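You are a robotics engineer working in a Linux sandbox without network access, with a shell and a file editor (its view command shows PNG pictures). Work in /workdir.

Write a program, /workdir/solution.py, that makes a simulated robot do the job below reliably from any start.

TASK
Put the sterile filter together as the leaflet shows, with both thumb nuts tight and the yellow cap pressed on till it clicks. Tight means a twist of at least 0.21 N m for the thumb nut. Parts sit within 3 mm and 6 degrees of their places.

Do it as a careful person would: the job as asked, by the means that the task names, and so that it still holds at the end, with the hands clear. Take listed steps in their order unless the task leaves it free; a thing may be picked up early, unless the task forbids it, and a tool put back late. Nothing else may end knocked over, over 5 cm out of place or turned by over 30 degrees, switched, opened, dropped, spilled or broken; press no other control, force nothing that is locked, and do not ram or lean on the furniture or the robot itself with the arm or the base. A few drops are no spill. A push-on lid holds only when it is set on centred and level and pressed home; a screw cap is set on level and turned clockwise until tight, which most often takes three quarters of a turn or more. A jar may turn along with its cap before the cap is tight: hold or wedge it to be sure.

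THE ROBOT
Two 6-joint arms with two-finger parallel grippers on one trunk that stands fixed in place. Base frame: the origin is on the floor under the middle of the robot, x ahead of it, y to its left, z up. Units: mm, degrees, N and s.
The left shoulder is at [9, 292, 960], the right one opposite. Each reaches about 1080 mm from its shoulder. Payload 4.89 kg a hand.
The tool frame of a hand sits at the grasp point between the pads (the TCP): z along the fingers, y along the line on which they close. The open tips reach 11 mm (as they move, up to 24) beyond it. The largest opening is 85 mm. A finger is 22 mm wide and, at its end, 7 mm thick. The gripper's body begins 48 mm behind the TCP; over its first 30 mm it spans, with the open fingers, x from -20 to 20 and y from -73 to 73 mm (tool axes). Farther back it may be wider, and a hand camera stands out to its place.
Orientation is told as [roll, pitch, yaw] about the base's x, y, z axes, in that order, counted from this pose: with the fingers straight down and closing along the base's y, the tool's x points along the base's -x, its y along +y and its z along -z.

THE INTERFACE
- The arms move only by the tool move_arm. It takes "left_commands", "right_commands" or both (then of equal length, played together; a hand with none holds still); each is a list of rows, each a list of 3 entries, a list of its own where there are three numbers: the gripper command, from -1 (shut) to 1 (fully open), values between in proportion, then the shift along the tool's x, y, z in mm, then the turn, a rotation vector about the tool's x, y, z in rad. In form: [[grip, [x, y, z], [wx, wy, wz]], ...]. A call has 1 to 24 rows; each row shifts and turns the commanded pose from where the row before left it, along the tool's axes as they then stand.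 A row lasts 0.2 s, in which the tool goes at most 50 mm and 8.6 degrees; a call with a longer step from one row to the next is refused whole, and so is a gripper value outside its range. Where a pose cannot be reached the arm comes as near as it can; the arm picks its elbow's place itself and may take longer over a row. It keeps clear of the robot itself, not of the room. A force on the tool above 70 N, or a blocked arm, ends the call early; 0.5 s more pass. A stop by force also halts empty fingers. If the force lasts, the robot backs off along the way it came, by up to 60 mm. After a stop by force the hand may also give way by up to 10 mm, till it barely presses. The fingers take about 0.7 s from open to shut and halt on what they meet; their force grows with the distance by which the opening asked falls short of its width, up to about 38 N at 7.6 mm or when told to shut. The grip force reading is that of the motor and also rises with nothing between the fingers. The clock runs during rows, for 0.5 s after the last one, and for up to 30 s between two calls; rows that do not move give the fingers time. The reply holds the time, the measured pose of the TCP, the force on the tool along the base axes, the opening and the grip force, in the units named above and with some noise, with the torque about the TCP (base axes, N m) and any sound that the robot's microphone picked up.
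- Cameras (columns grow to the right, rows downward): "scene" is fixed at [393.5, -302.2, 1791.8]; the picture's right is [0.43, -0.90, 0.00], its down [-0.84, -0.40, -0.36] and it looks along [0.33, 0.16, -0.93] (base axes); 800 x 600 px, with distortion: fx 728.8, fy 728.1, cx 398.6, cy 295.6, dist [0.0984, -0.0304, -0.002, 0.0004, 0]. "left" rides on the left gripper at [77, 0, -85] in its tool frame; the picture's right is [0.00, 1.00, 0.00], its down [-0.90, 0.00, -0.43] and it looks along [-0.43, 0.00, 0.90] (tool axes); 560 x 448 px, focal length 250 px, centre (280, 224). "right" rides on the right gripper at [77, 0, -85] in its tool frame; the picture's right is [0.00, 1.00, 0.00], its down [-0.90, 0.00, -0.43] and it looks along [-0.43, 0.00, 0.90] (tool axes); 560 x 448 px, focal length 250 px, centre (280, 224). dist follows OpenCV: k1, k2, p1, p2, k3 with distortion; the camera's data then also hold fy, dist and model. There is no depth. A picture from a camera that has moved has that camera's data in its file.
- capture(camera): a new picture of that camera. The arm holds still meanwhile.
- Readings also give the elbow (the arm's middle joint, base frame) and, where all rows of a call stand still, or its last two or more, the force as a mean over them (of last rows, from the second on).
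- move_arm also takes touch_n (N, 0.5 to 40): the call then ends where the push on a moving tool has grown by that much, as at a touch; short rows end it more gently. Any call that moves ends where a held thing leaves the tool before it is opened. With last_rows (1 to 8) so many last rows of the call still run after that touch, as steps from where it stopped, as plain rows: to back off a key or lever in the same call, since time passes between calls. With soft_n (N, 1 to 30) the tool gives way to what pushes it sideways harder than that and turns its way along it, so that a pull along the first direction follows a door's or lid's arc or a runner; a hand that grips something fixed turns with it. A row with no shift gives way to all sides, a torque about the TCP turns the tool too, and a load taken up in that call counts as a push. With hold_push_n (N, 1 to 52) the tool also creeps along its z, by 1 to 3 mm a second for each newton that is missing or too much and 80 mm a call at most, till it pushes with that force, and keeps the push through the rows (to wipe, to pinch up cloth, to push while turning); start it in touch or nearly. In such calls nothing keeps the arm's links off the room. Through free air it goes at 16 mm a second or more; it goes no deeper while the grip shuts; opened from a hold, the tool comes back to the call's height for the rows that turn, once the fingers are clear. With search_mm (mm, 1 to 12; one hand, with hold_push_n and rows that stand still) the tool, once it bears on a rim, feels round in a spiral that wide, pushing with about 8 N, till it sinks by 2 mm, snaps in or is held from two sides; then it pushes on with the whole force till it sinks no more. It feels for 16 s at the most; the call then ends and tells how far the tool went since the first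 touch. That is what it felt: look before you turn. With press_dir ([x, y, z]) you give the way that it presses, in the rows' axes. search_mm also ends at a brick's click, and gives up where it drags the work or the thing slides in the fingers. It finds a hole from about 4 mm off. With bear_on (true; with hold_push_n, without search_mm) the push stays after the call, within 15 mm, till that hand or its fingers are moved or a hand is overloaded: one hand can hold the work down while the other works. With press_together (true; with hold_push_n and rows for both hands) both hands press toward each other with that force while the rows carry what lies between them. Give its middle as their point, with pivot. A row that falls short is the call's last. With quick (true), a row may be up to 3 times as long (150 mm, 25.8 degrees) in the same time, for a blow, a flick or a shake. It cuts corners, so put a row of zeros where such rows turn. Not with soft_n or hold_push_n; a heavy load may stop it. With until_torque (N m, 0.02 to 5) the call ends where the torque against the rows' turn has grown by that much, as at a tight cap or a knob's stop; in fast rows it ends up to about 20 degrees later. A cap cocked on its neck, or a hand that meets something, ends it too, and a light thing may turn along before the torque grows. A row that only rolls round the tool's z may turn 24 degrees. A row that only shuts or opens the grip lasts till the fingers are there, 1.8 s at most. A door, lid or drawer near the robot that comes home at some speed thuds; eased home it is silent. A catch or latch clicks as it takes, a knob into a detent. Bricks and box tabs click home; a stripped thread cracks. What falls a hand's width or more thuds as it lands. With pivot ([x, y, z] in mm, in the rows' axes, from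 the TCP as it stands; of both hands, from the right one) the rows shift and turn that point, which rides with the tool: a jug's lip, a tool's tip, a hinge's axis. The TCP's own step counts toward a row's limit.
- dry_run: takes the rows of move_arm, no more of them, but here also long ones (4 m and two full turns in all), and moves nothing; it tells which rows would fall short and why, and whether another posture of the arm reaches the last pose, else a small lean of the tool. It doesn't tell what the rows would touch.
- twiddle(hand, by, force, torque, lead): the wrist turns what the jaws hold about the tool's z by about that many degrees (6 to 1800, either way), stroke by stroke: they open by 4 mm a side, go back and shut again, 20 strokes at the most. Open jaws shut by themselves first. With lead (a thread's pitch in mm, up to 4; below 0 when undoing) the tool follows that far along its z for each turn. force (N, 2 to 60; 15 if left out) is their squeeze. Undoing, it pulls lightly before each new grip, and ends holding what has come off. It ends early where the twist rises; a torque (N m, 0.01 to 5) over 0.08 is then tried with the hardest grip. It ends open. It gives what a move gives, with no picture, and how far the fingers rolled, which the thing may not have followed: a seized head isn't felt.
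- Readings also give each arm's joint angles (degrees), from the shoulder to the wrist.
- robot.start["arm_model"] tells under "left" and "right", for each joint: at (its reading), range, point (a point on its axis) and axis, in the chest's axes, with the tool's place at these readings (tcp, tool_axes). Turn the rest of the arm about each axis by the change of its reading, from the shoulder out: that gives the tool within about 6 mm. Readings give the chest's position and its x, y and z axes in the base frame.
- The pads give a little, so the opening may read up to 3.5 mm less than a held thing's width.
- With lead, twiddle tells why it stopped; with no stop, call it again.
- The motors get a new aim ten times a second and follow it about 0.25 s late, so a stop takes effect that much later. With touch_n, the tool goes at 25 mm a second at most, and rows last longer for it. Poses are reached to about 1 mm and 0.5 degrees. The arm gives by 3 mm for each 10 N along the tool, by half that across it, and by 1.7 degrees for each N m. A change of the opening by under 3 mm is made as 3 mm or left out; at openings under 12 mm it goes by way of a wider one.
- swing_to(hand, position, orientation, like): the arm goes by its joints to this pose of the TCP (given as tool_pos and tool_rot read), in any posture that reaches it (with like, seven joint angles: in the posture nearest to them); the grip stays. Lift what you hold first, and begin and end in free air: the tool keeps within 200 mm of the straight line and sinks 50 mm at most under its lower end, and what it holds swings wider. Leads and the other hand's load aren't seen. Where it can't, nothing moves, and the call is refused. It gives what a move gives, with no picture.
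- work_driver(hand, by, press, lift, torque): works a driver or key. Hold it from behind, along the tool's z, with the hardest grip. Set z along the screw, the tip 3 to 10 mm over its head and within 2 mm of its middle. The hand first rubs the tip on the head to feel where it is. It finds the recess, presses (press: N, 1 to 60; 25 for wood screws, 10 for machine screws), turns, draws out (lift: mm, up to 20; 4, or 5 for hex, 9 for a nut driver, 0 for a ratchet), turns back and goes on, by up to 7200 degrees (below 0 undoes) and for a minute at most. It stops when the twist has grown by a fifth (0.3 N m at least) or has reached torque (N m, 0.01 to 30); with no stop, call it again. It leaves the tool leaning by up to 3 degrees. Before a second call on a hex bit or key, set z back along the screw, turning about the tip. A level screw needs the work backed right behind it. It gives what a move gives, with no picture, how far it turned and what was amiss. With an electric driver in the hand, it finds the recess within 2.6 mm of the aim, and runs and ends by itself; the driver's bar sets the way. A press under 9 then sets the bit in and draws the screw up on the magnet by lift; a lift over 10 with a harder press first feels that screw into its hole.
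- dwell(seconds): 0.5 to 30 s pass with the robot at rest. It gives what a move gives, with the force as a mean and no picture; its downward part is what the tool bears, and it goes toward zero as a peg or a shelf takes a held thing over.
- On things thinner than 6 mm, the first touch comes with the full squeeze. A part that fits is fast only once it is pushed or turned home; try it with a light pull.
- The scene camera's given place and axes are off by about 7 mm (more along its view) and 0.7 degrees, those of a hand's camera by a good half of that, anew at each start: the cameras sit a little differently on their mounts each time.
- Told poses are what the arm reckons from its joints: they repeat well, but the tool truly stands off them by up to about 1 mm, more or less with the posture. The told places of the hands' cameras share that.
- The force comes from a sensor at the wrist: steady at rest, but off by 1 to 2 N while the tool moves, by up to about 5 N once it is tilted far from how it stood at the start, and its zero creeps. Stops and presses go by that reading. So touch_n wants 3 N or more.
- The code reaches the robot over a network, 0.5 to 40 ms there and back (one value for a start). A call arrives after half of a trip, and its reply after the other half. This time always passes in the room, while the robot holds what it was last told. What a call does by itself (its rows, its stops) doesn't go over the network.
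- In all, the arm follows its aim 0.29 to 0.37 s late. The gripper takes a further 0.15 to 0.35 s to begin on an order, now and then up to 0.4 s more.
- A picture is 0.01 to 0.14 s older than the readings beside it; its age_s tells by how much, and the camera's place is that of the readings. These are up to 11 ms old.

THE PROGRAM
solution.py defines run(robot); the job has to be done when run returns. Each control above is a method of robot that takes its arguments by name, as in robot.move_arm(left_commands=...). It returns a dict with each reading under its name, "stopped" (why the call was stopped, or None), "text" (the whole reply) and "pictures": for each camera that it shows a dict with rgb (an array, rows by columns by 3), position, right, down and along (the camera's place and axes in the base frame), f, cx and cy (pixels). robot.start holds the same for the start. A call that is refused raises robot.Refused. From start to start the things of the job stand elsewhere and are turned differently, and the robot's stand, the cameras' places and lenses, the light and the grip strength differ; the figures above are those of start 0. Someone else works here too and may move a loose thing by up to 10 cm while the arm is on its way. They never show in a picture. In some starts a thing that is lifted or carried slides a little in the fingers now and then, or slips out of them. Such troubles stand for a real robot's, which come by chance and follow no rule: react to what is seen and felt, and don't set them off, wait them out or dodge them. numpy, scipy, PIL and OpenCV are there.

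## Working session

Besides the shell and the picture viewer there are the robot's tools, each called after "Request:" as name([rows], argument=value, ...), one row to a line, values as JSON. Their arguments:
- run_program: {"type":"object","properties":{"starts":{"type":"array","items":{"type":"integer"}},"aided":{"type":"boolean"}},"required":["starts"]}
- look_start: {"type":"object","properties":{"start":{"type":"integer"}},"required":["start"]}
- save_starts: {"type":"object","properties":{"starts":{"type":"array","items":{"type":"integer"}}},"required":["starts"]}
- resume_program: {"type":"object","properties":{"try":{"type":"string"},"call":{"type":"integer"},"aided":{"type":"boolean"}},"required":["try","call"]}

Start 0 reads:
time: 0.0
left_tool_pos: [613.2, 57.1, 1003.8]
left_tool_rot: [0.0, 0.0, 0.1]
left_force: [0.0, 0.0, 0.0]
left_torque: [0.0, 0.0, 0.0]
left_width: 85.1
left_grasp_force: 0.1
left_joint angles: [21.6, 23.6, 0.0, 81.8, 105.4, 90.0, 21.6]
left_elbow: [215.1, 350.9, 1350.0]
right_tool_pos: [431.2, -463.3, 1030.4]
right_tool_rot: [0.0, 0.0, 0.0]
right_force: [0.0, 0.0, 0.0]
right_torque: [0.0, 0.0, 0.0]
right_width: 85.1
right_grasp_force: 0.0
right_joint angles: [-27.7, -18.2, 0.0, 121.7, 103.5, 90.0, -27.7]
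right_elbow: [-54.1, -351.9, 1364.0]
chest position: [0.1, 0.1, 960.0]
chest axes: [[1.0, 0.0004, 0.0], [-0.0004, 1.0, 0.0], [0.0, 0.0, 1.0]]
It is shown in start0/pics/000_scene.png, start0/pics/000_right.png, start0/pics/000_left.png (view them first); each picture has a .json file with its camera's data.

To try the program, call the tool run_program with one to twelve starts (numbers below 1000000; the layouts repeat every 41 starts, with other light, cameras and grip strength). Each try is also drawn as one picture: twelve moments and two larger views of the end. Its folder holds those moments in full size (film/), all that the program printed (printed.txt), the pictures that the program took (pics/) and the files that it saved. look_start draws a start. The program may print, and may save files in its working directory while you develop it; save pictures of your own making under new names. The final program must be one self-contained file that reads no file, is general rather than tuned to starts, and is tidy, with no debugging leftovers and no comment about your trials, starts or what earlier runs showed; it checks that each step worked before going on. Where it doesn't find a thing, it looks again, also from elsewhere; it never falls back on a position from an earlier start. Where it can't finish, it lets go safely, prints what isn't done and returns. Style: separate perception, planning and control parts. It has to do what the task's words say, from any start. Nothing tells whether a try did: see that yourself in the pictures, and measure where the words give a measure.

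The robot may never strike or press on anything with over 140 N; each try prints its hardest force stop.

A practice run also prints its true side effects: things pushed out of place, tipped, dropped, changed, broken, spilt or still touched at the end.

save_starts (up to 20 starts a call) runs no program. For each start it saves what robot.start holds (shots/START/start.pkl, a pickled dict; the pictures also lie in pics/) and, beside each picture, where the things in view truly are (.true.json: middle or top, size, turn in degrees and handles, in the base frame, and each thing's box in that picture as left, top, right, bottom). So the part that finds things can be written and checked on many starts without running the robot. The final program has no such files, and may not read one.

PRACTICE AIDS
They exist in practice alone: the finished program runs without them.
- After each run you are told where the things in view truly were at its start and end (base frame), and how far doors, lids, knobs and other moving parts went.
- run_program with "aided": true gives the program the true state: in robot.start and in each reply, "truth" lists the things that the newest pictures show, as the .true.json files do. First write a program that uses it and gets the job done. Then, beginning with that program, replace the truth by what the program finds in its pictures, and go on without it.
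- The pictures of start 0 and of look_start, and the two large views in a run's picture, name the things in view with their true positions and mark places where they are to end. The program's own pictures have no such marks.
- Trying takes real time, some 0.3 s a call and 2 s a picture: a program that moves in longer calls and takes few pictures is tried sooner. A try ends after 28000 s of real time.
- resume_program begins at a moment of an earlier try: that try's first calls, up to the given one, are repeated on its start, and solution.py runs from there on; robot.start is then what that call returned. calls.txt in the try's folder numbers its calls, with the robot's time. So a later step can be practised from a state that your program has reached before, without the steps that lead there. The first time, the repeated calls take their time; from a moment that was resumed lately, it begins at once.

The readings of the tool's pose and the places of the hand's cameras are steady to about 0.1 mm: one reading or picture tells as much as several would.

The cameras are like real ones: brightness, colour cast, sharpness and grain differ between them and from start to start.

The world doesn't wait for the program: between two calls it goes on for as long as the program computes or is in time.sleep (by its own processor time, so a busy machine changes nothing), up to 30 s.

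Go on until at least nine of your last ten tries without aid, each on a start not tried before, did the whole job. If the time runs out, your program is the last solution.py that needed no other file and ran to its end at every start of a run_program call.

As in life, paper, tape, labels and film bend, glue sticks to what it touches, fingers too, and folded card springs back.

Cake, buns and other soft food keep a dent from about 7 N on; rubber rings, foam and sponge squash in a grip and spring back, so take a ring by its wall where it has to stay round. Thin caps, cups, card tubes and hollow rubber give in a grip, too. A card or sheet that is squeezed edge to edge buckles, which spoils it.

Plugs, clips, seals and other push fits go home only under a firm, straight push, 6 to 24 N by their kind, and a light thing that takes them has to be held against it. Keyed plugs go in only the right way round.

```bash
cd /workdir; ls -laR . | head -50; cat start0/pics/*.json; nproc; free -g; python3 -c "import cv2, scipy, numpy; print(cv2.__version__, scipy.__version__, numpy.__version__)"
```

```text
.:
total 16
drwxr-xr-x  4 agent agent 4096 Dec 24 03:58 .
drwxr-xr-x 22 root  root  4096 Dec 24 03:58 ..
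drwxr-xr-x  2 agent agent 4096 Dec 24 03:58 pics
drwxr-xr-x  3 agent agent 4096 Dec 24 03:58 start0

./pics:
total 8
drwxr-xr-x 2 agent agent 4096 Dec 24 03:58 .
drwxr-xr-x 4 agent agent 4096 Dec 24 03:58 ..

./start0:
total 12
drwxr-xr-x 3 agent agent 4096 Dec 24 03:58 .
drwxr-xr-x 4 agent agent 4096 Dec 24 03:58 ..
drwxr-xr-x 2 agent agent 4096 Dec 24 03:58 pics

./start0/pics:
total 1160
drwxr-xr-x 2 agent agent   4096 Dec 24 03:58 .
drwxr-xr-x 3 agent agent   4096 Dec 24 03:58 ..
-rw-r--r-- 1 agent agent    190 Jan  1  1970 000_left.json
-rw-r--r-- 1 agent agent 316856 Jan  1  1970 000_left.png
-rw-r--r-- 1 agent agent    194 Jan  1  1970 000_right.json
-rw-r--r-- 1 agent agent 271501 Jan  1  1970 000_right.png
-rw-r--r-- 1 agent agent    275 Jan  1  1970 000_scene.json
-rw-r--r-- 1 agent agent 572561 Jan  1  1970 000_scene.png
{"position": [536.3, 57.1, 1087.7], "right": [-0.0003, 1.0, 0.0002], "down": [0.903, 0.0002, 0.4297], "along": [0.4297, 0.0002, -0.903], "f": 250.0, "cx": 280.0, "cy": 224.0, "age_s": 0.032}{"position": [354.2, -464.1, 1113.8], "right": [0.0007, 1.0, 0.0005], "down": [0.9032, -0.0009, 0.4293], "along": [0.4293, 0.0002, -0.9032], "f": 250.0, "cx": 280.0, "cy": 224.0, "age_s": 0.047}{"position": [393.5, -302.2, 1791.8], "right": [0.4309, -0.9024, 0.0], "down": [-0.8409, -0.4016, -0.3627], "along": [0.3273, 0.1563, -0.9319], "f": 728.8, "cx": 398.6, "cy": 295.6, "fy": 728.1, "dist": [0.0984, -0.0304, -0.002, 0.0004, 0], "model": "radial", "age_s": 0.076}2
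               total        used        free      shared  buff/cache   available
Mem:               3           0           3           0           0           3
Swap:              0           0           0
4.12.0 1.16.1 2.3.5
```

View /workdir/start0/pics/000_scene.png

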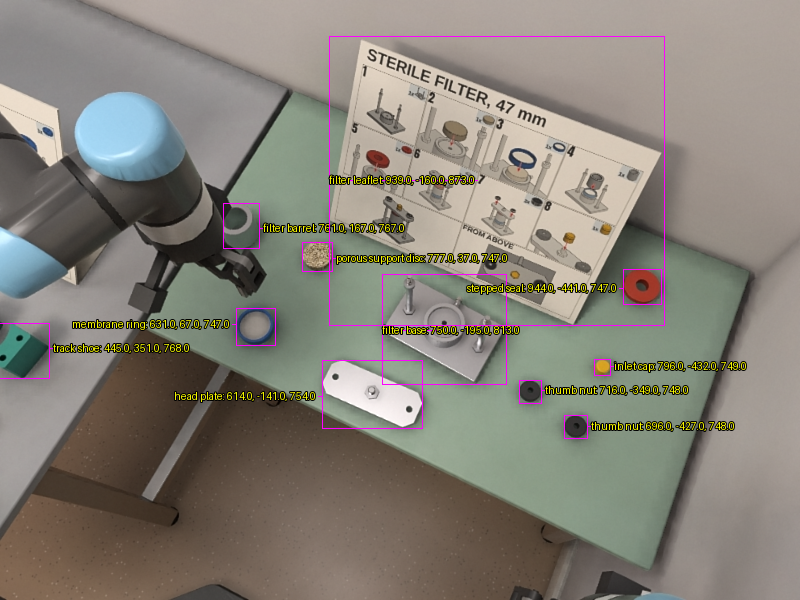

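View /workdir/start0/pics/000_right.png

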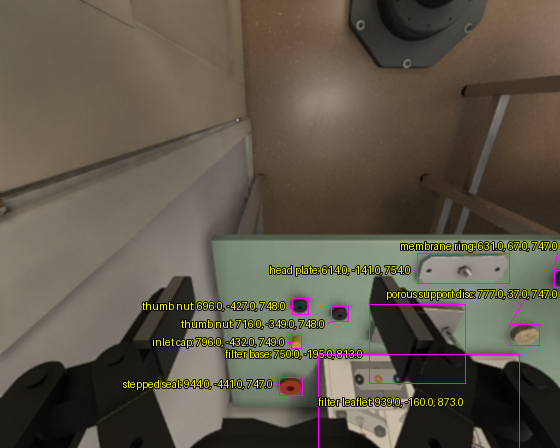

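View /workdir/start0/pics/000_left.png

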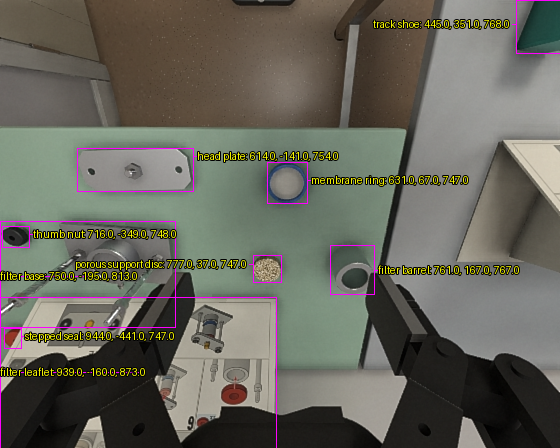

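Request:
save_starts(starts=[0,1,2,3,4,5,6,7,8,9,10,11,12,13,14,15,16,17,18,19])

```text
shots/0: start.pkl, pics/000_scene.true.json, pics/000_right.true.json, pics/000_left.true.json
shots/1: start.pkl, pics/000_scene.true.json, pics/000_right.true.json, pics/000_left.true.json
shots/2: start.pkl, pics/000_scene.true.json, pics/000_right.true.json, pics/000_left.true.json
shots/3: start.pkl, pics/000_scene.true.json, pics/000_right.true.json, pics/000_left.true.json
shots/4: start.pkl, pics/000_scene.true.json, pics/000_right.true.json, pics/000_left.true.json
shots/5: start.pkl, pics/000_scene.true.json, pics/000_right.true.json, pics/000_left.true.json
shots/6: start.pkl, pics/000_scene.true.json, pics/000_right.true.json, pics/000_left.true.json
shots/7: start.pkl, pics/000_scene.true.json, pics/000_right.true.json, pics/000_left.true.json
shots/8: start.pkl, pics/000_scene.true.json, pics/000_right.true.json, pics/000_left.true.json
shots/9: start.pkl, pics/000_scene.true.json, pics/000_right.true.json, pics/000_left.true.json
shots/10: start.pkl, pics/000_scene.true.json, pics/000_right.true.json, pics/000_left.true.json
shots/11: start.pkl, pics/000_scene.true.json, pics/000_right.true.json, pics/000_left.true.json
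shots/12: start.pkl, pics/000_scene.true.json, pics/000_right.true.json, pics/000_left.true.json
shots/13: start.pkl, pics/000_scene.true.json, pics/000_right.true.json, pics/000_left.true.json
shots/14: start.pkl, pics/000_scene.true.json, pics/000_right.true.json, pics/000_left.true.json
shots/15: start.pkl, pics/000_scene.true.json, pics/000_right.true.json, pics/000_left.true.json
shots/16: start.pkl, pics/000_scene.true.json, pics/000_right.true.json, pics/000_left.true.json
shots/17: start.pkl, pics/000_scene.true.json, pics/000_right.true.json, pics/000_left.true.json
shots/18: start.pkl, pics/000_scene.true.json, pics/000_right.true.json, pics/000_left.true.json
shots/19: start.pkl, pics/000_scene.true.json, pics/000_right.true.json, pics/000_left.true.json
```

Request:
save_starts(starts=[20,21,22,23,24,25,26,27,28,29])

```text
shots/20: start.pkl, pics/000_scene.true.json, pics/000_right.true.json, pics/000_left.true.json
shots/21: start.pkl, pics/000_scene.true.json, pics/000_right.true.json, pics/000_left.true.json
shots/22: start.pkl, pics/000_scene.true.json, pics/000_right.true.json, pics/000_left.true.json
shots/23: start.pkl, pics/000_scene.true.json, pics/000_right.true.json, pics/000_left.true.json
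shots/24: start.pkl, pics/000_scene.true.json, pics/000_right.true.json, pics/000_left.true.json
shots/25: start.pkl, pics/000_scene.true.json, pics/000_right.true.json, pics/000_left.true.json
shots/26: start.pkl, pics/000_scene.true.json, pics/000_right.true.json, pics/000_left.true.json
shots/27: start.pkl, pics/000_scene.true.json, pics/000_right.true.json, pics/000_left.true.json
shots/28: start.pkl, pics/000_scene.true.json, pics/000_right.true.json, pics/000_left.true.json
shots/29: start.pkl, pics/000_scene.true.json, pics/000_right.true.json, pics/000_left.true.json
```

```bash
cd /workdir; ls shots/0/pics; cat shots/0/pics/000_scene.true.json; echo; python3 -c "
import pickle,pprint
s=pickle.load(open('shots/0/start.pkl','rb'))
for k,v in s.items():
    if k!='pictures': print(k,':',v)
for k,v in s['pictures'].items():
    print(k,{a:(b if a!='rgb' else b.shape) for a,b in v.items()})
"
```

```text
000_left.json
000_left.png
000_left.true.json
000_right.json
000_right.png
000_right.true.json
000_scene.json
000_scene.png
000_scene.true.json
{"time_s": 0.0, "things": [{"name": "filter base", "centre": [750.0, -195.0, 813.0], "size": [160.0, 103.0, 147.0], "yaw": -95.0, "tilt": 0, "foot_top_z": [740.0, 887.0], "box": [382, 274, 506, 384]}, {"name": "porous support disc", "centre": [777.0, 37.0, 747.0], "size": [46.0, 46.0, 14.0], "yaw": -62.0, "tilt": 0, "foot_top_z": [740.0, 754.0], "box": [302, 242, 332, 271]}, {"name": "membrane ring", "centre": [631.0, 67.0, 747.0], "size": [56.0, 56.0, 14.0], "yaw": -129.0, "tilt": 0, "foot_top_z": [740.0, 754.0], "box": [236, 308, 275, 345]}, {"name": "filter barrel", "centre": [761.0, 167.0, 767.0], "size": [56.0, 56.0, 55.0], "yaw": 11.0, "tilt": 0, "foot_top_z": [740.0, 795.0], "box": [223, 203, 259, 248]}, {"name": "stepped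 seal", "centre": [944.0, -441.0, 747.0], "size": [54.0, 54.0, 14.0], "yaw": -161.0, "tilt": 0, "foot_top_z": [740.0, 754.0], "box": [623, 269, 661, 304]}, {"name": "head plate", "centre": [614.0, -141.0, 754.0], "size": [148.0, 56.0, 28.0], "yaw": -89.0, "tilt": 0, "foot_top_z": [740.0, 768.0], "box": [322, 360, 422, 428]}, {"name": "thumb nut", "centre": [696.0, -427.0, 748.0], "size": [30.0, 30.0, 16.0], "yaw": 40.0, "tilt": 0, "foot_top_z": [740.0, 756.0], "box": [564, 415, 587, 438]}, {"name": "thumb nut", "centre": [716.0, -349.0, 748.0], "size": [30.0, 30.0, 16.0], "yaw": 166.0, "tilt": 0, "foot_top_z": [740.0, 756.0], "box": [519, 380, 541, 403]}, {"name": "inlet cap", "centre": [796.0, -432.0, 749.0], "size": [20.0, 20.0, 18.0], "yaw": 143.0, "tilt": 0, "foot_top_z": [740.0, 758.0], "box": [594, 359, 610, 375]}, {"name": "track shoe", "centre": [445.0, 351.0, 768.0], "size": [38.0, 58.0, 56.0], "yaw": -95.0, "tilt": 0, "foot_top_z": [740.0, 796.0], "box": [-13, 323, 49, 378]}, {"name": "filter leaflet", "centre": [939.0, -160.0, 873.0], "size": [420.0, 193.0, 265.0], "yaw": -90.0, "tilt": 0, "foot_top_z": [740.0, 1005.0], "box": [329, 36, 664, 325]}]}
stopped : None
text : time: 0.0
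left_tool_pos: [613.2, 57.1, 1003.8]
left_tool_rot: [0.0, 0.0, 0.1]
left_force: [0.0, 0.0, 0.0]
left_torque: [0.0, 0.0, 0.0]
left_width: 85.1
left_grasp_force: 0.1
left_joint angles: [21.6, 23.6, 0.0, 81.8, 105.4, 90.0, 21.6]
left_elbow: [215.1, 350.9, 1350.0]
right_tool_pos: [431.2, -463.3, 1030.4]
right_tool_rot: [0.0, 0.0, 0.0]
right_force: [0.0, 0.0, 0.0]
right_torque: [0.0, 0.0, 0.0]
right_width: 85.1
right_grasp_force: 0.0
right_joint angles: [-27.7, -18.2, 0.0, 121.7, 103.5, 90.0, -27.7]
right_elbow: [-54.1, -351.9, 1364.0]
chest position: [0.1, 0.1, 960.0]
chest axes: [[1.0, 0.0004, 0.0], [-0.0004, 1.0, 0.0], [0.0, 0.0, 1.0]]
time : 0.0
left_tool_pos : [613.2, 57.1, 1003.8]
left_tool_rot : [0.0, 0.0, 0.1]
left_force : [0.0, 0.0, 0.0]
left_torque : [0.0, 0.0, 0.0]
left_width : 85.1
left_grasp_force : 0.1
left_joint angles : [21.6, 23.6, 0.0, 81.8, 105.4, 90.0, 21.6]
left_elbow : [215.1, 350.9, 1350.0]
right_tool_pos : [431.2, -463.3, 1030.4]
right_tool_rot : [0.0, 0.0, 0.0]
right_force : [0.0, 0.0, 0.0]
right_torque : [0.0, 0.0, 0.0]
right_width : 85.1
right_grasp_force : 0.0
right_joint angles : [-27.7, -18.2, 0.0, 121.7, 103.5, 90.0, -27.7]
right_elbow : [-54.1, -351.9, 1364.0]
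chest position : [0.1, 0.1, 960.0]
chest axes : [[1.0, 0.0004, 0.0], [-0.0004, 1.0, 0.0], [0.0, 0.0, 1.0]]
arm_model : {'left': {'at': [21.58, 23.57, 0.0, 81.79, 105.37, 89.98, 21.63], 'range': [[-170.0, 170.0], [-95.0, 112.0], [0.0, 0.0], [2.0, 164.0], [-66.0, 273.0], [-170.0, 170.0], [-175.0, 175.0]], 'point': [[60.0, 420.0, 0.0], [9.2, 291.7, 0.0], [9.2, 291.7, 0.0], [215.5, 351.0, 389.5], [566.9, 211.9, 285.7], [520.2, 93.8, 285.7], [613.2, 57.0, 185.7]], 'axis': [[0.0, 0.0, -1.0], [0.3679, 0.9299, 0.0], [0.0, 0.0, 0.0], [0.3679, 0.9299, 0.0], [-0.3679, -0.9299, 0.0], [0.9299, -0.3679, 0.0002], [0.0, 0.0004, 1.0]], 'slides': [False, False, False, False, False, False, False], 'tcp': [613.2, 56.9, 43.7], 'tool_axes': [[-1.0, -0.0007, 0.0], [-0.0007, 1.0, -0.0004], [0.0, -0.0004, -1.0]]}, 'right': {'at': [-27.71, -18.15, 0.0, 121.65, 103.5, 90.01, -27.72], 'range': [[-170.0, 170.0], [-95.0, 112.0], [0.0, 0.0], [2.0, 164.0], [-66.0, 273.0], [-170.0, 170.0], [-175.0, 175.0]], 'point': [[60.0, -420.0, 0.0], [124.2, -297.8, 0.0], [124.2, -297.8, 0.0], [-53.9, -352.2, 403.9], [283.5, -529.5, 312.3], [342.6, -417.1, 312.3], [431.1, -463.6, 212.3]], 'axis': [[0.0, 0.0, 1.0], [0.4651, 0.8853, 0.0], [0.0, 0.0, 0.0], [0.4651, 0.8853, 0.0], [-0.4651, -0.8853, 0.0], [-0.8853, 0.4651, 0.0001], [-0.0002, -0.0001, -1.0]], 'slides': [False, False, False, False, False, False, False], 'tcp': [431.0, -463.6, 70.3], 'tool_axes': [[-1.0, -0.0001, 0.0002], [-0.0001, 1.0, -0.0001], [-0.0002, -0.0001, -1.0]]}}
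scene {'position': array([ 393.5, -302.2, 1791.8]), 'right': array([ 0.4309, -0.9024,  0.    ]), 'down': array([-0.8409, -0.4016, -0.3627]), 'along': array([ 0.3273,  0.1563, -0.9319]), 'f': 728.8, 'cx': 398.6, 'cy': 295.6, 'fy': 728.1, 'dist': array([ 0.0984, -0.0304, -0.002 ,  0.0004,  0.    ]), 'model': 'radial', 'age_s': 0.076, 'rgb': (600, 800, 3)}
right {'position': array([ 354.2, -464.1, 1113.8]), 'right': array([7.e-04, 1.e+00, 5.e-04]), 'down': array([ 9.032e-01, -9.000e-04,  4.293e-01]), 'along': array([ 4.293e-01,  2.000e-04, -9.032e-01]), 'f': 250.0, 'cx': 280.0, 'cy': 224.0, 'age_s': 0.047, 'rgb': (448, 560, 3)}
left {'position': array([ 536.3,   57.1, 1087.7]), 'right': array([-3.e-04,  1.e+00,  2.e-04]), 'down': array([9.030e-01, 2.000e-04, 4.297e-01]), 'along': array([ 4.297e-01,  2.000e-04, -9.030e-01]), 'f': 250.0, 'cx': 280.0, 'cy': 224.0, 'age_s': 0.032, 'rgb': (448, 560, 3)}
```

```bash
cd /workdir; mkdir -p tmp; python3 -c "
from PIL import Image
im=Image.open('shots/0/pics/000_scene.png')
im.crop((320,30,680,330)).resize((1440,1200),Image.LANCZOS).save('tmp/a.png')
for k in range(3):
    W=Image.new('RGB',(2000,1500))
    for i in range(9):
        W.paste(Image.open(f'shots/{1+k*9+i}/pics/000_scene.png').resize((666,500),Image.LANCZOS),((i%3)*666,(i//3)*500))
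    W.save(f'tmp/m{k}.png')
"
python3 -c "
import json,pickle
for s in range(30):
    th={}
    seen=set()
    out=[]
    for c in ['scene','left','right']:
        for t in json.load(open(f'shots/{s}/pics/000_{c}.true.json'))['things']:
            k=(t['name'],tuple(t['centre']))
            if k in seen: continue
            seen.add(k)
            out.append(t|{'c':c})
    st=pickle.load(open(f'shots/{s}/start.pkl','rb'))
    if s<8:
      print(s,st['left_tool_pos'],st['right_tool_pos'],st['pictures']['scene']['position'])
      for t in out: print('   ',t['name'],t['centre'],t['size'],t['yaw'],t['tilt'],t['foot_top_z'],t['c'])
"
```

```text
0 [613.2, 57.1, 1003.8] [431.2, -463.3, 1030.4] [ 393.5 -302.2 1791.8]
    filter base [750.0, -195.0, 813.0] [160.0, 103.0, 147.0] -95.0 0 [740.0, 887.0] scene
    porous support disc [777.0, 37.0, 747.0] [46.0, 46.0, 14.0] -62.0 0 [740.0, 754.0] scene
    membrane ring [631.0, 67.0, 747.0] [56.0, 56.0, 14.0] -129.0 0 [740.0, 754.0] scene
    filter barrel [761.0, 167.0, 767.0] [56.0, 56.0, 55.0] 11.0 0 [740.0, 795.0] scene
    stepped seal [944.0, -441.0, 747.0] [54.0, 54.0, 14.0] -161.0 0 [740.0, 754.0] scene
    head plate [614.0, -141.0, 754.0] [148.0, 56.0, 28.0] -89.0 0 [740.0, 768.0] scene
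    thumb nut [696.0, -427.0, 748.0] [30.0, 30.0, 16.0] 40.0 0 [740.0, 756.0] scene
    thumb nut [716.0, -349.0, 748.0] [30.0, 30.0, 16.0] 166.0 0 [740.0, 756.0] scene
    inlet cap [796.0, -432.0, 749.0] [20.0, 20.0, 18.0] 143.0 0 [740.0, 758.0] scene
    track shoe [445.0, 351.0, 768.0] [38.0, 58.0, 56.0] -95.0 0 [740.0, 796.0] scene
    filter leaflet [939.0, -160.0, 873.0] [420.0, 193.0, 265.0] -90.0 0 [740.0, 1005.0] scene
1 [647.0, -1.9, 991.5] [405.5, -386.8, 1046.9] [ 530.5 -416.7 1758.1]
    filter base [881.0, -307.0, 813.0] [160.0, 103.0, 147.0] -65.0 0 [740.0, 887.0] scene
    porous support disc [788.0, 117.0, 747.0] [46.0, 46.0, 14.0] 58.0 0 [740.0, 754.0] scene
    membrane ring [928.0, -16.0, 747.0] [56.0, 56.0, 14.0] -179.0 0 [740.0, 754.0] scene
    filter barrel [909.0, 136.0, 767.0] [56.0, 56.0, 55.0] -34.0 0 [740.0, 795.0] scene
    stepped seal [750.0, -347.0, 747.0] [54.0, 54.0, 14.0] -96.0 0 [740.0, 754.0] scene
    head plate [784.0, -114.0, 754.0] [148.0, 56.0, 28.0] 88.0 0 [740.0, 768.0] scene
    thumb nut [910.0, -472.0, 748.0] [30.0, 30.0, 16.0] 140.0 0 [740.0, 756.0] scene
    thumb nut [785.0, -443.0, 748.0] [30.0, 30.0, 16.0] -44.0 0 [740.0, 756.0] scene
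    inlet cap [750.0, -233.0, 749.0] [20.0, 20.0, 18.0] -5.0 0 [740.0, 758.0] sceneTraceback (most recent call last):
  File "<string>", line 16, in <module>
    for t in out: print('   ',t['name'],t['centre'],t['size'],t['yaw'],t['tilt'],t['foot_top_z'],t['c'])
                                                    ~^^^^^^^^
KeyError: 'size'
```

View /workdir/tmp/a.png

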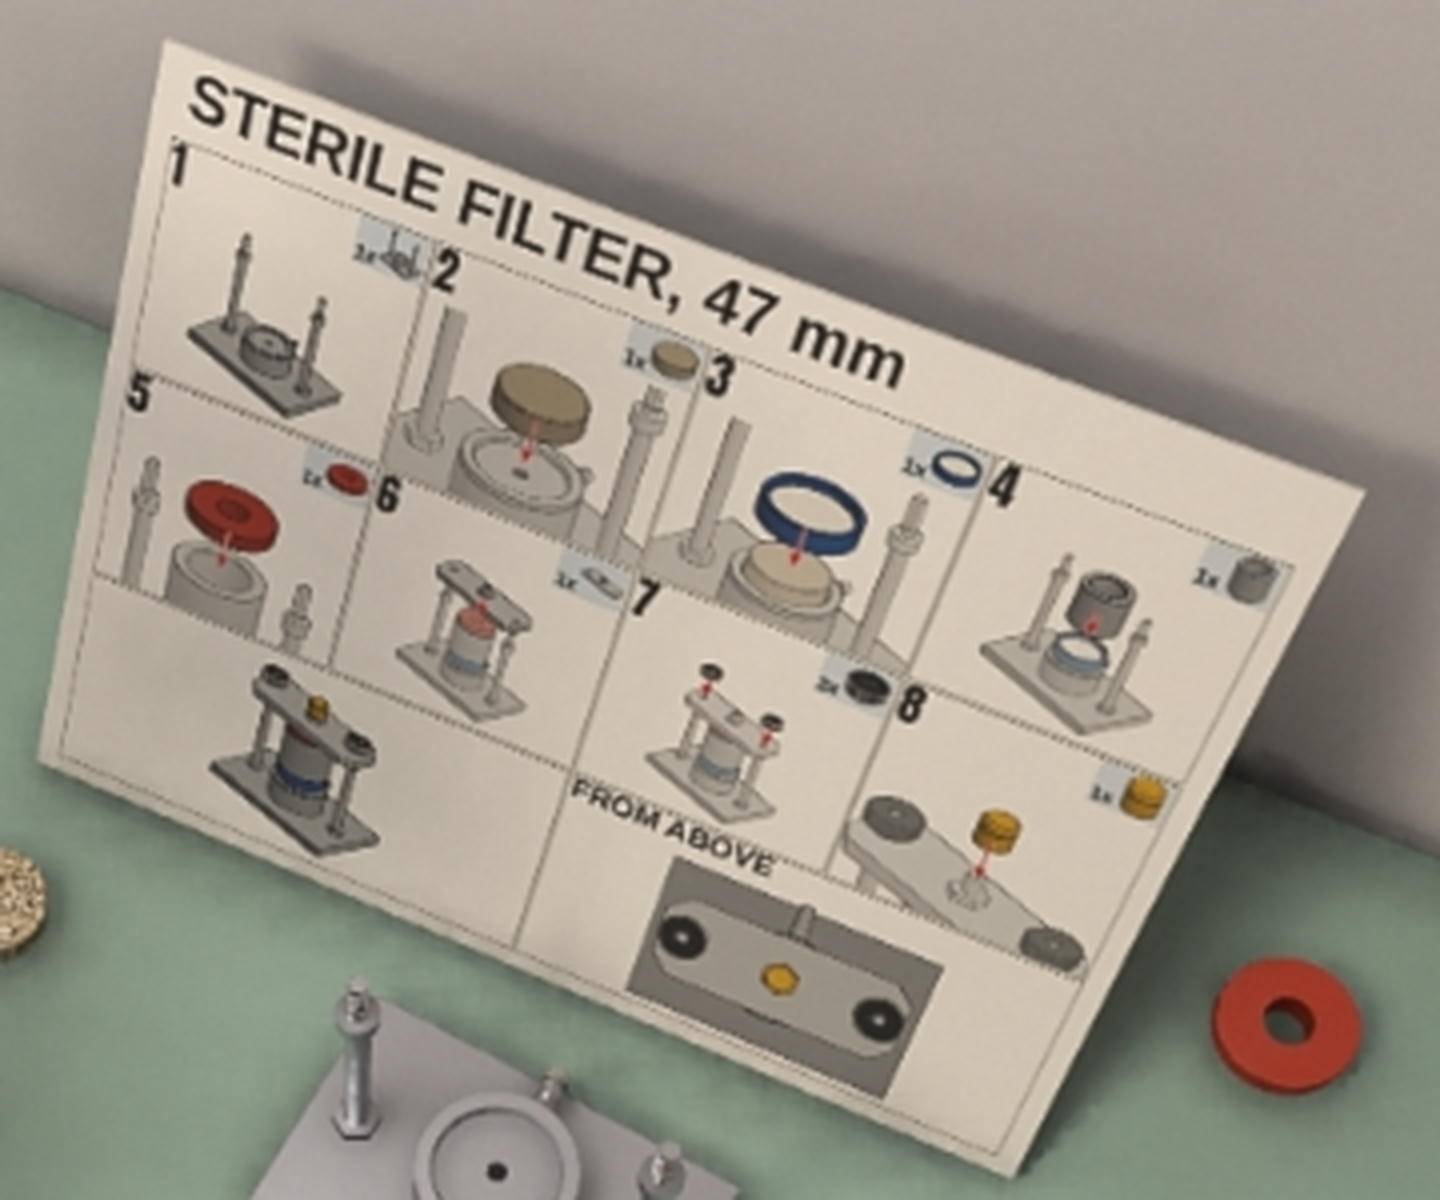

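View /workdir/tmp/m0.png

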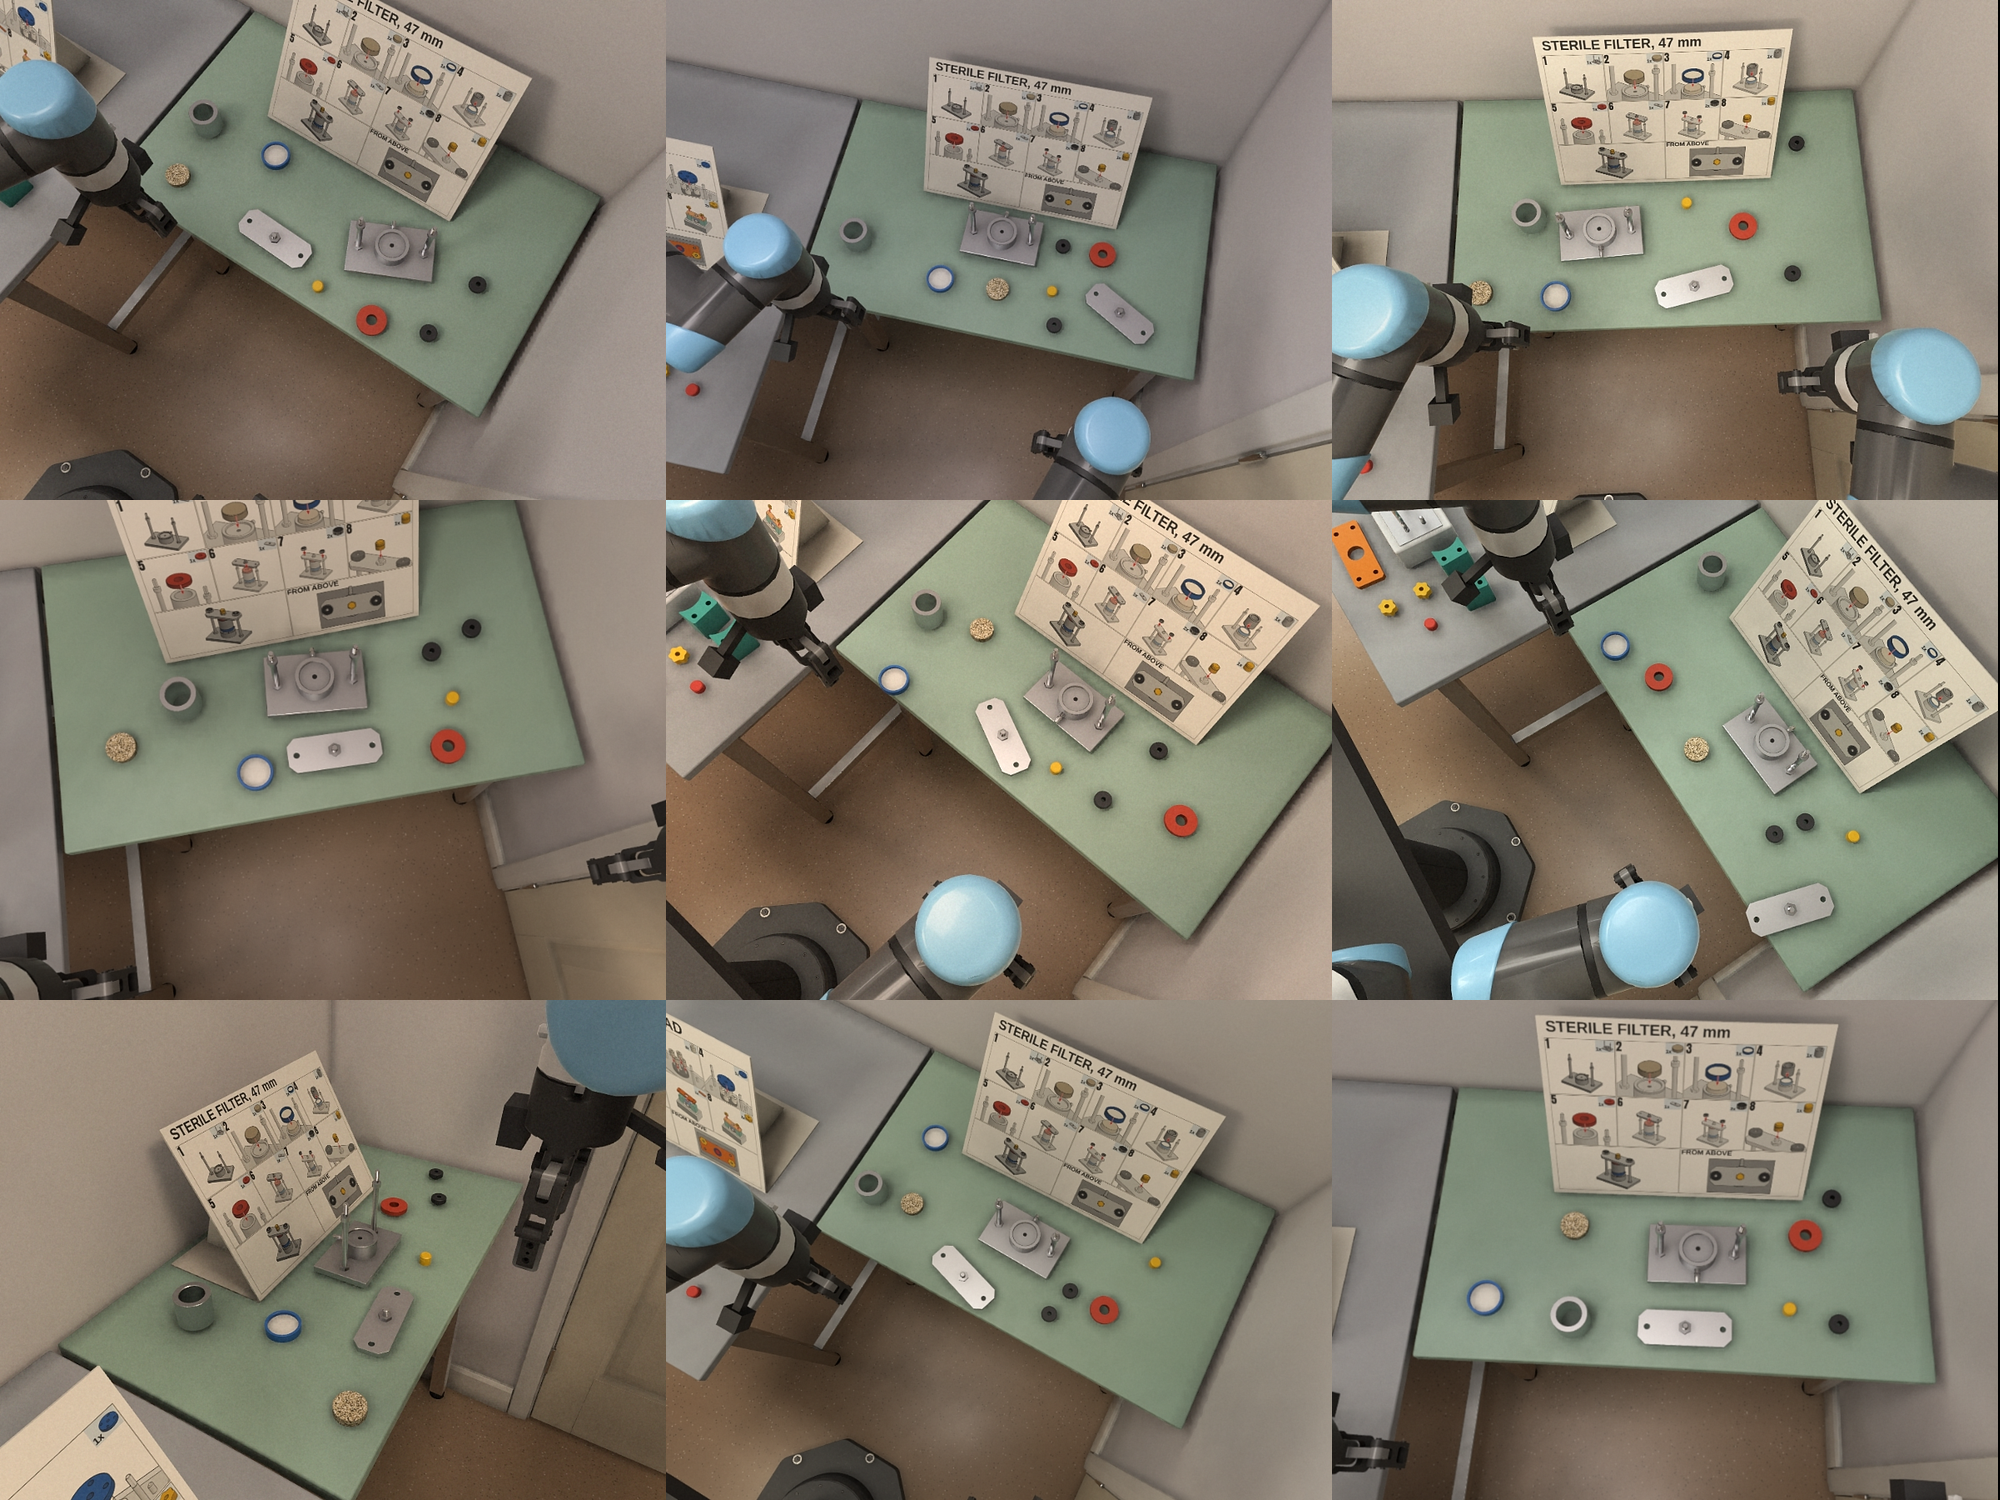

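View /workdir/tmp/m1.png

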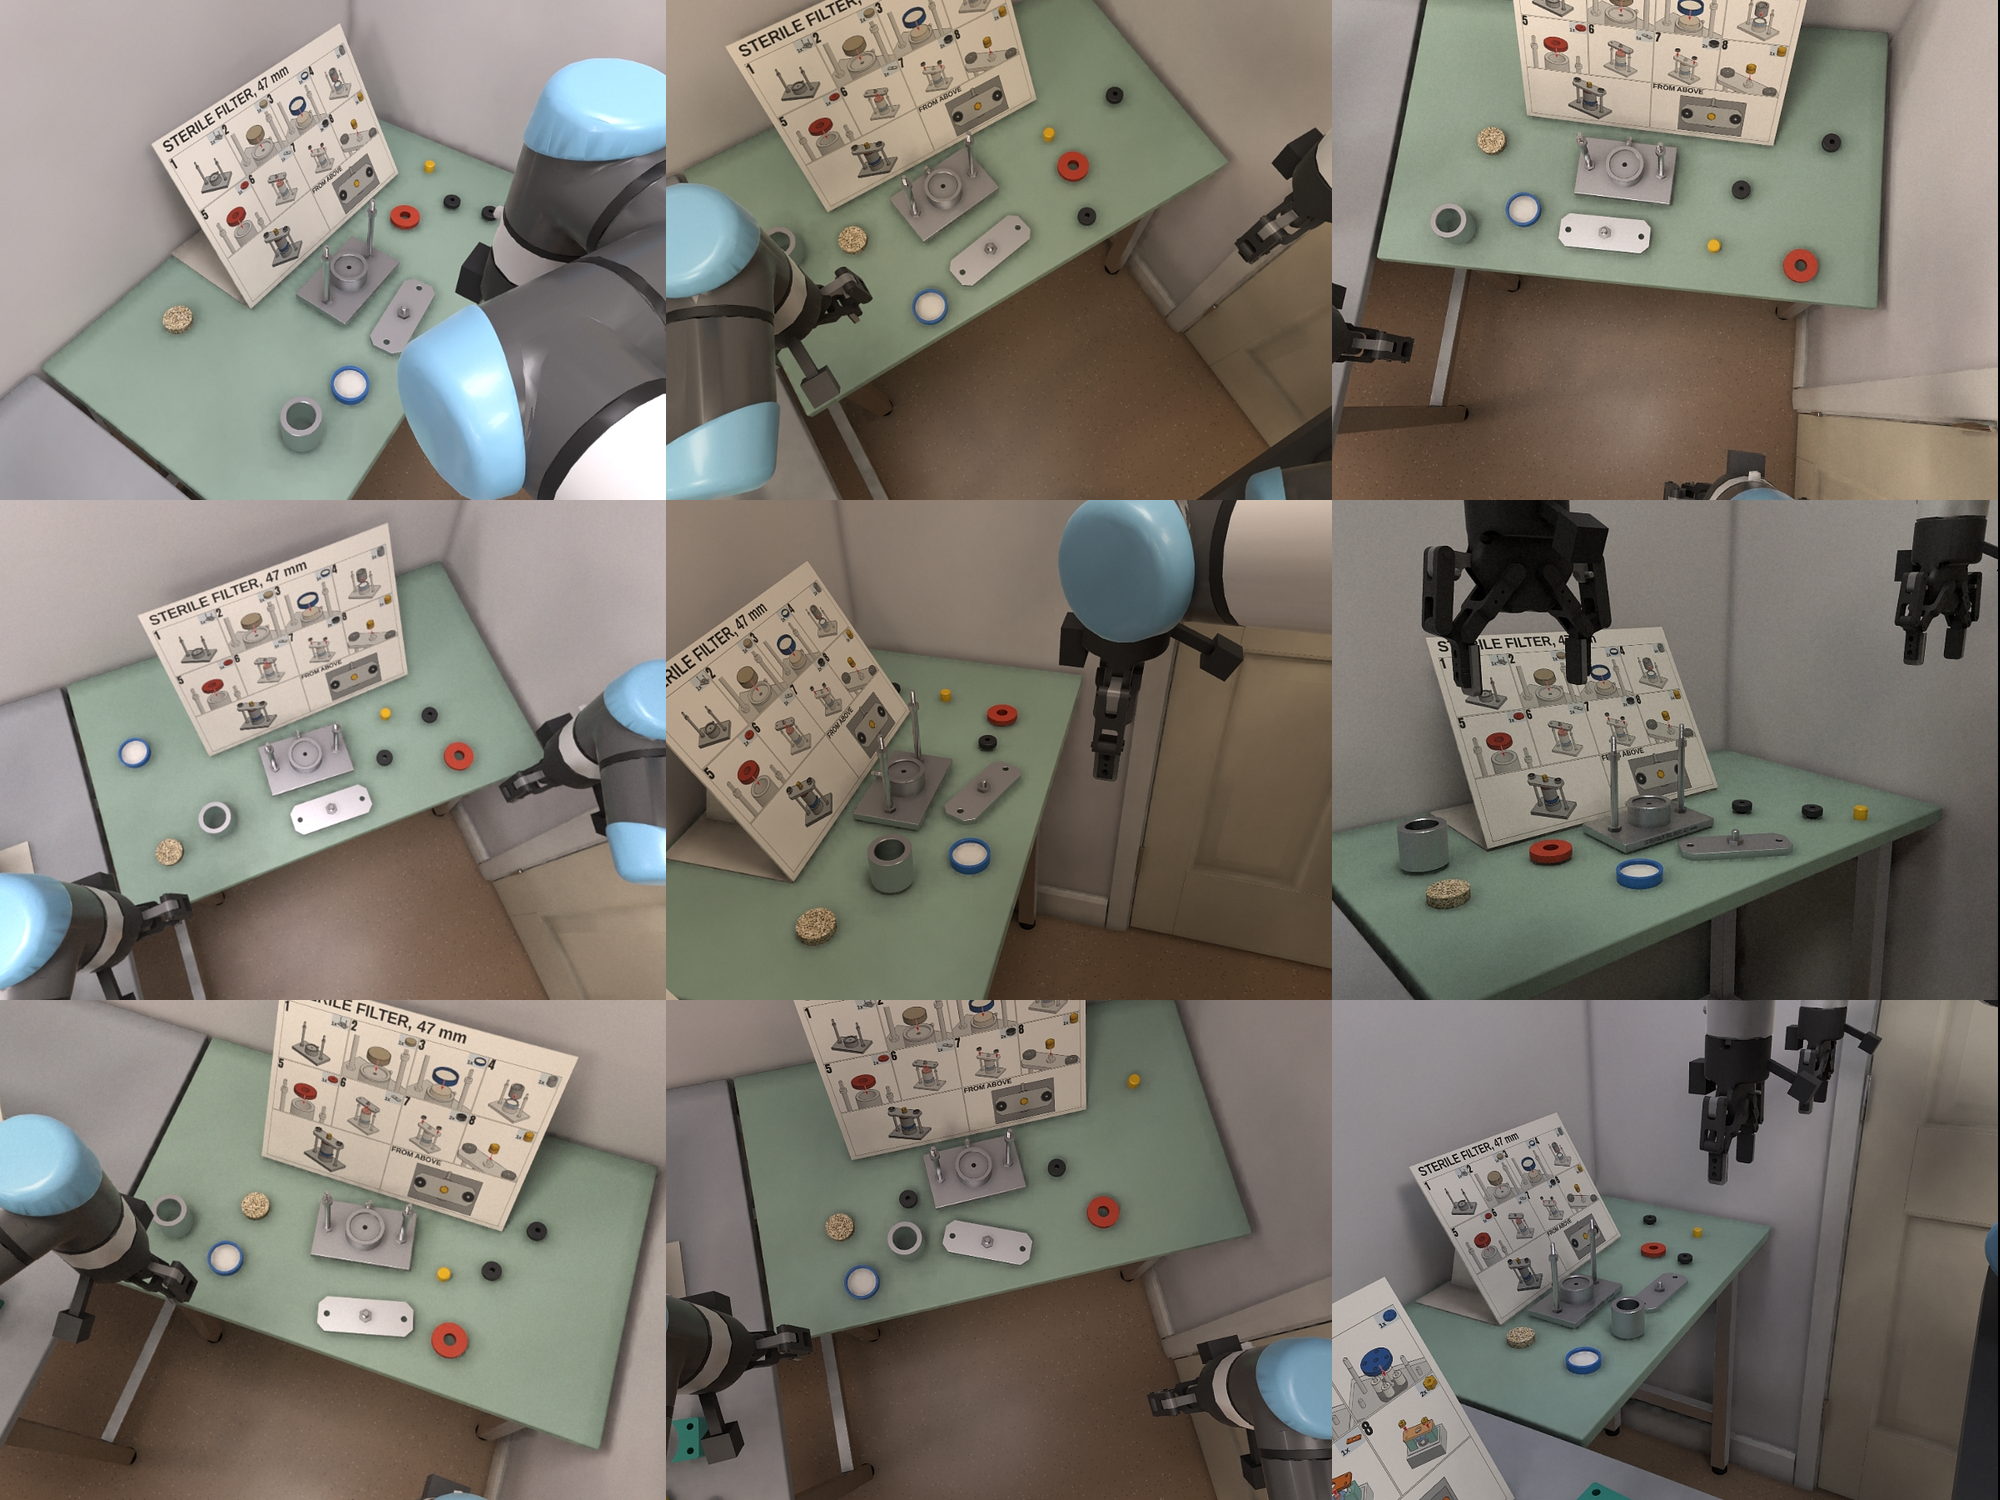

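```bash
cd /workdir; cat > tl.py <<'E'
import json,pickle,numpy as np
def truth(s):
    seen=set(); out=[]
    for c in ['scene','left','right']:
        for t in json.load(open(f'/workdir/shots/{s}/pics/000_{c}.true.json'))['things']:
            k=(t['name'],str(t.get('centre',t.get('top'))))
            if k in seen: continue
            seen.add(k); out.append(t|{'c':c})
    return out
def start(s): return pickle.load(open(f'/workdir/shots/{s}/start.pkl','rb'))
E
python3 -c "
from tl import *
from collections import defaultdict
D=defaultdict(list)
for s in range(30):
    st=start(s); T=truth(s)
    b=[t for t in T if t['name']=='filter base'][0]; l=[t for t in T if t['name']=='filter leaflet'][0]; h=[t for t in T if t['name']=='head plate'][0]
    print(s,np.round(st['left_tool_pos']),np.round(st['right_tool_pos']),np.round(st['pictures']['scene']['position']),'base',b['centre'],b['yaw'],'leaf',l['centre'],l['yaw'],'pl',h['centre'][:2],h['yaw'])
    for t in T: D[t['name']].append(t)
for k,v in D.items():
    if 'size' in v[0]:
        c=np.array([t['centre'] for t in v]); print(k,len(v),c.min(0),c.max(0),set(tuple(t['size']) for t in v),set(t['tilt'] for t in v))
    else: print(k,len(v),v[0])
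"
```

```text
0 [ 613.   57. 1004.] [ 431. -463. 1030.] [ 394. -302. 1792.] base [750.0, -195.0, 813.0] -95.0 leaf [939.0, -160.0, 873.0] -90.0 pl [614.0, -141.0] -89.0Traceback (most recent call last):
  File "<string>", line 7, in <module>
    b=[t for t in T if t['name']=='filter base'][0]; l=[t for t in T if t['name']=='filter leaflet'][0]; h=[t for t in T if t['name']=='head plate'][0]
                                                       ~~~~~~~~~~~~~~~~~~~~~~~~~~~~~~~~~~~~~~~~~~~~~^^^
IndexError: list index out of range
```

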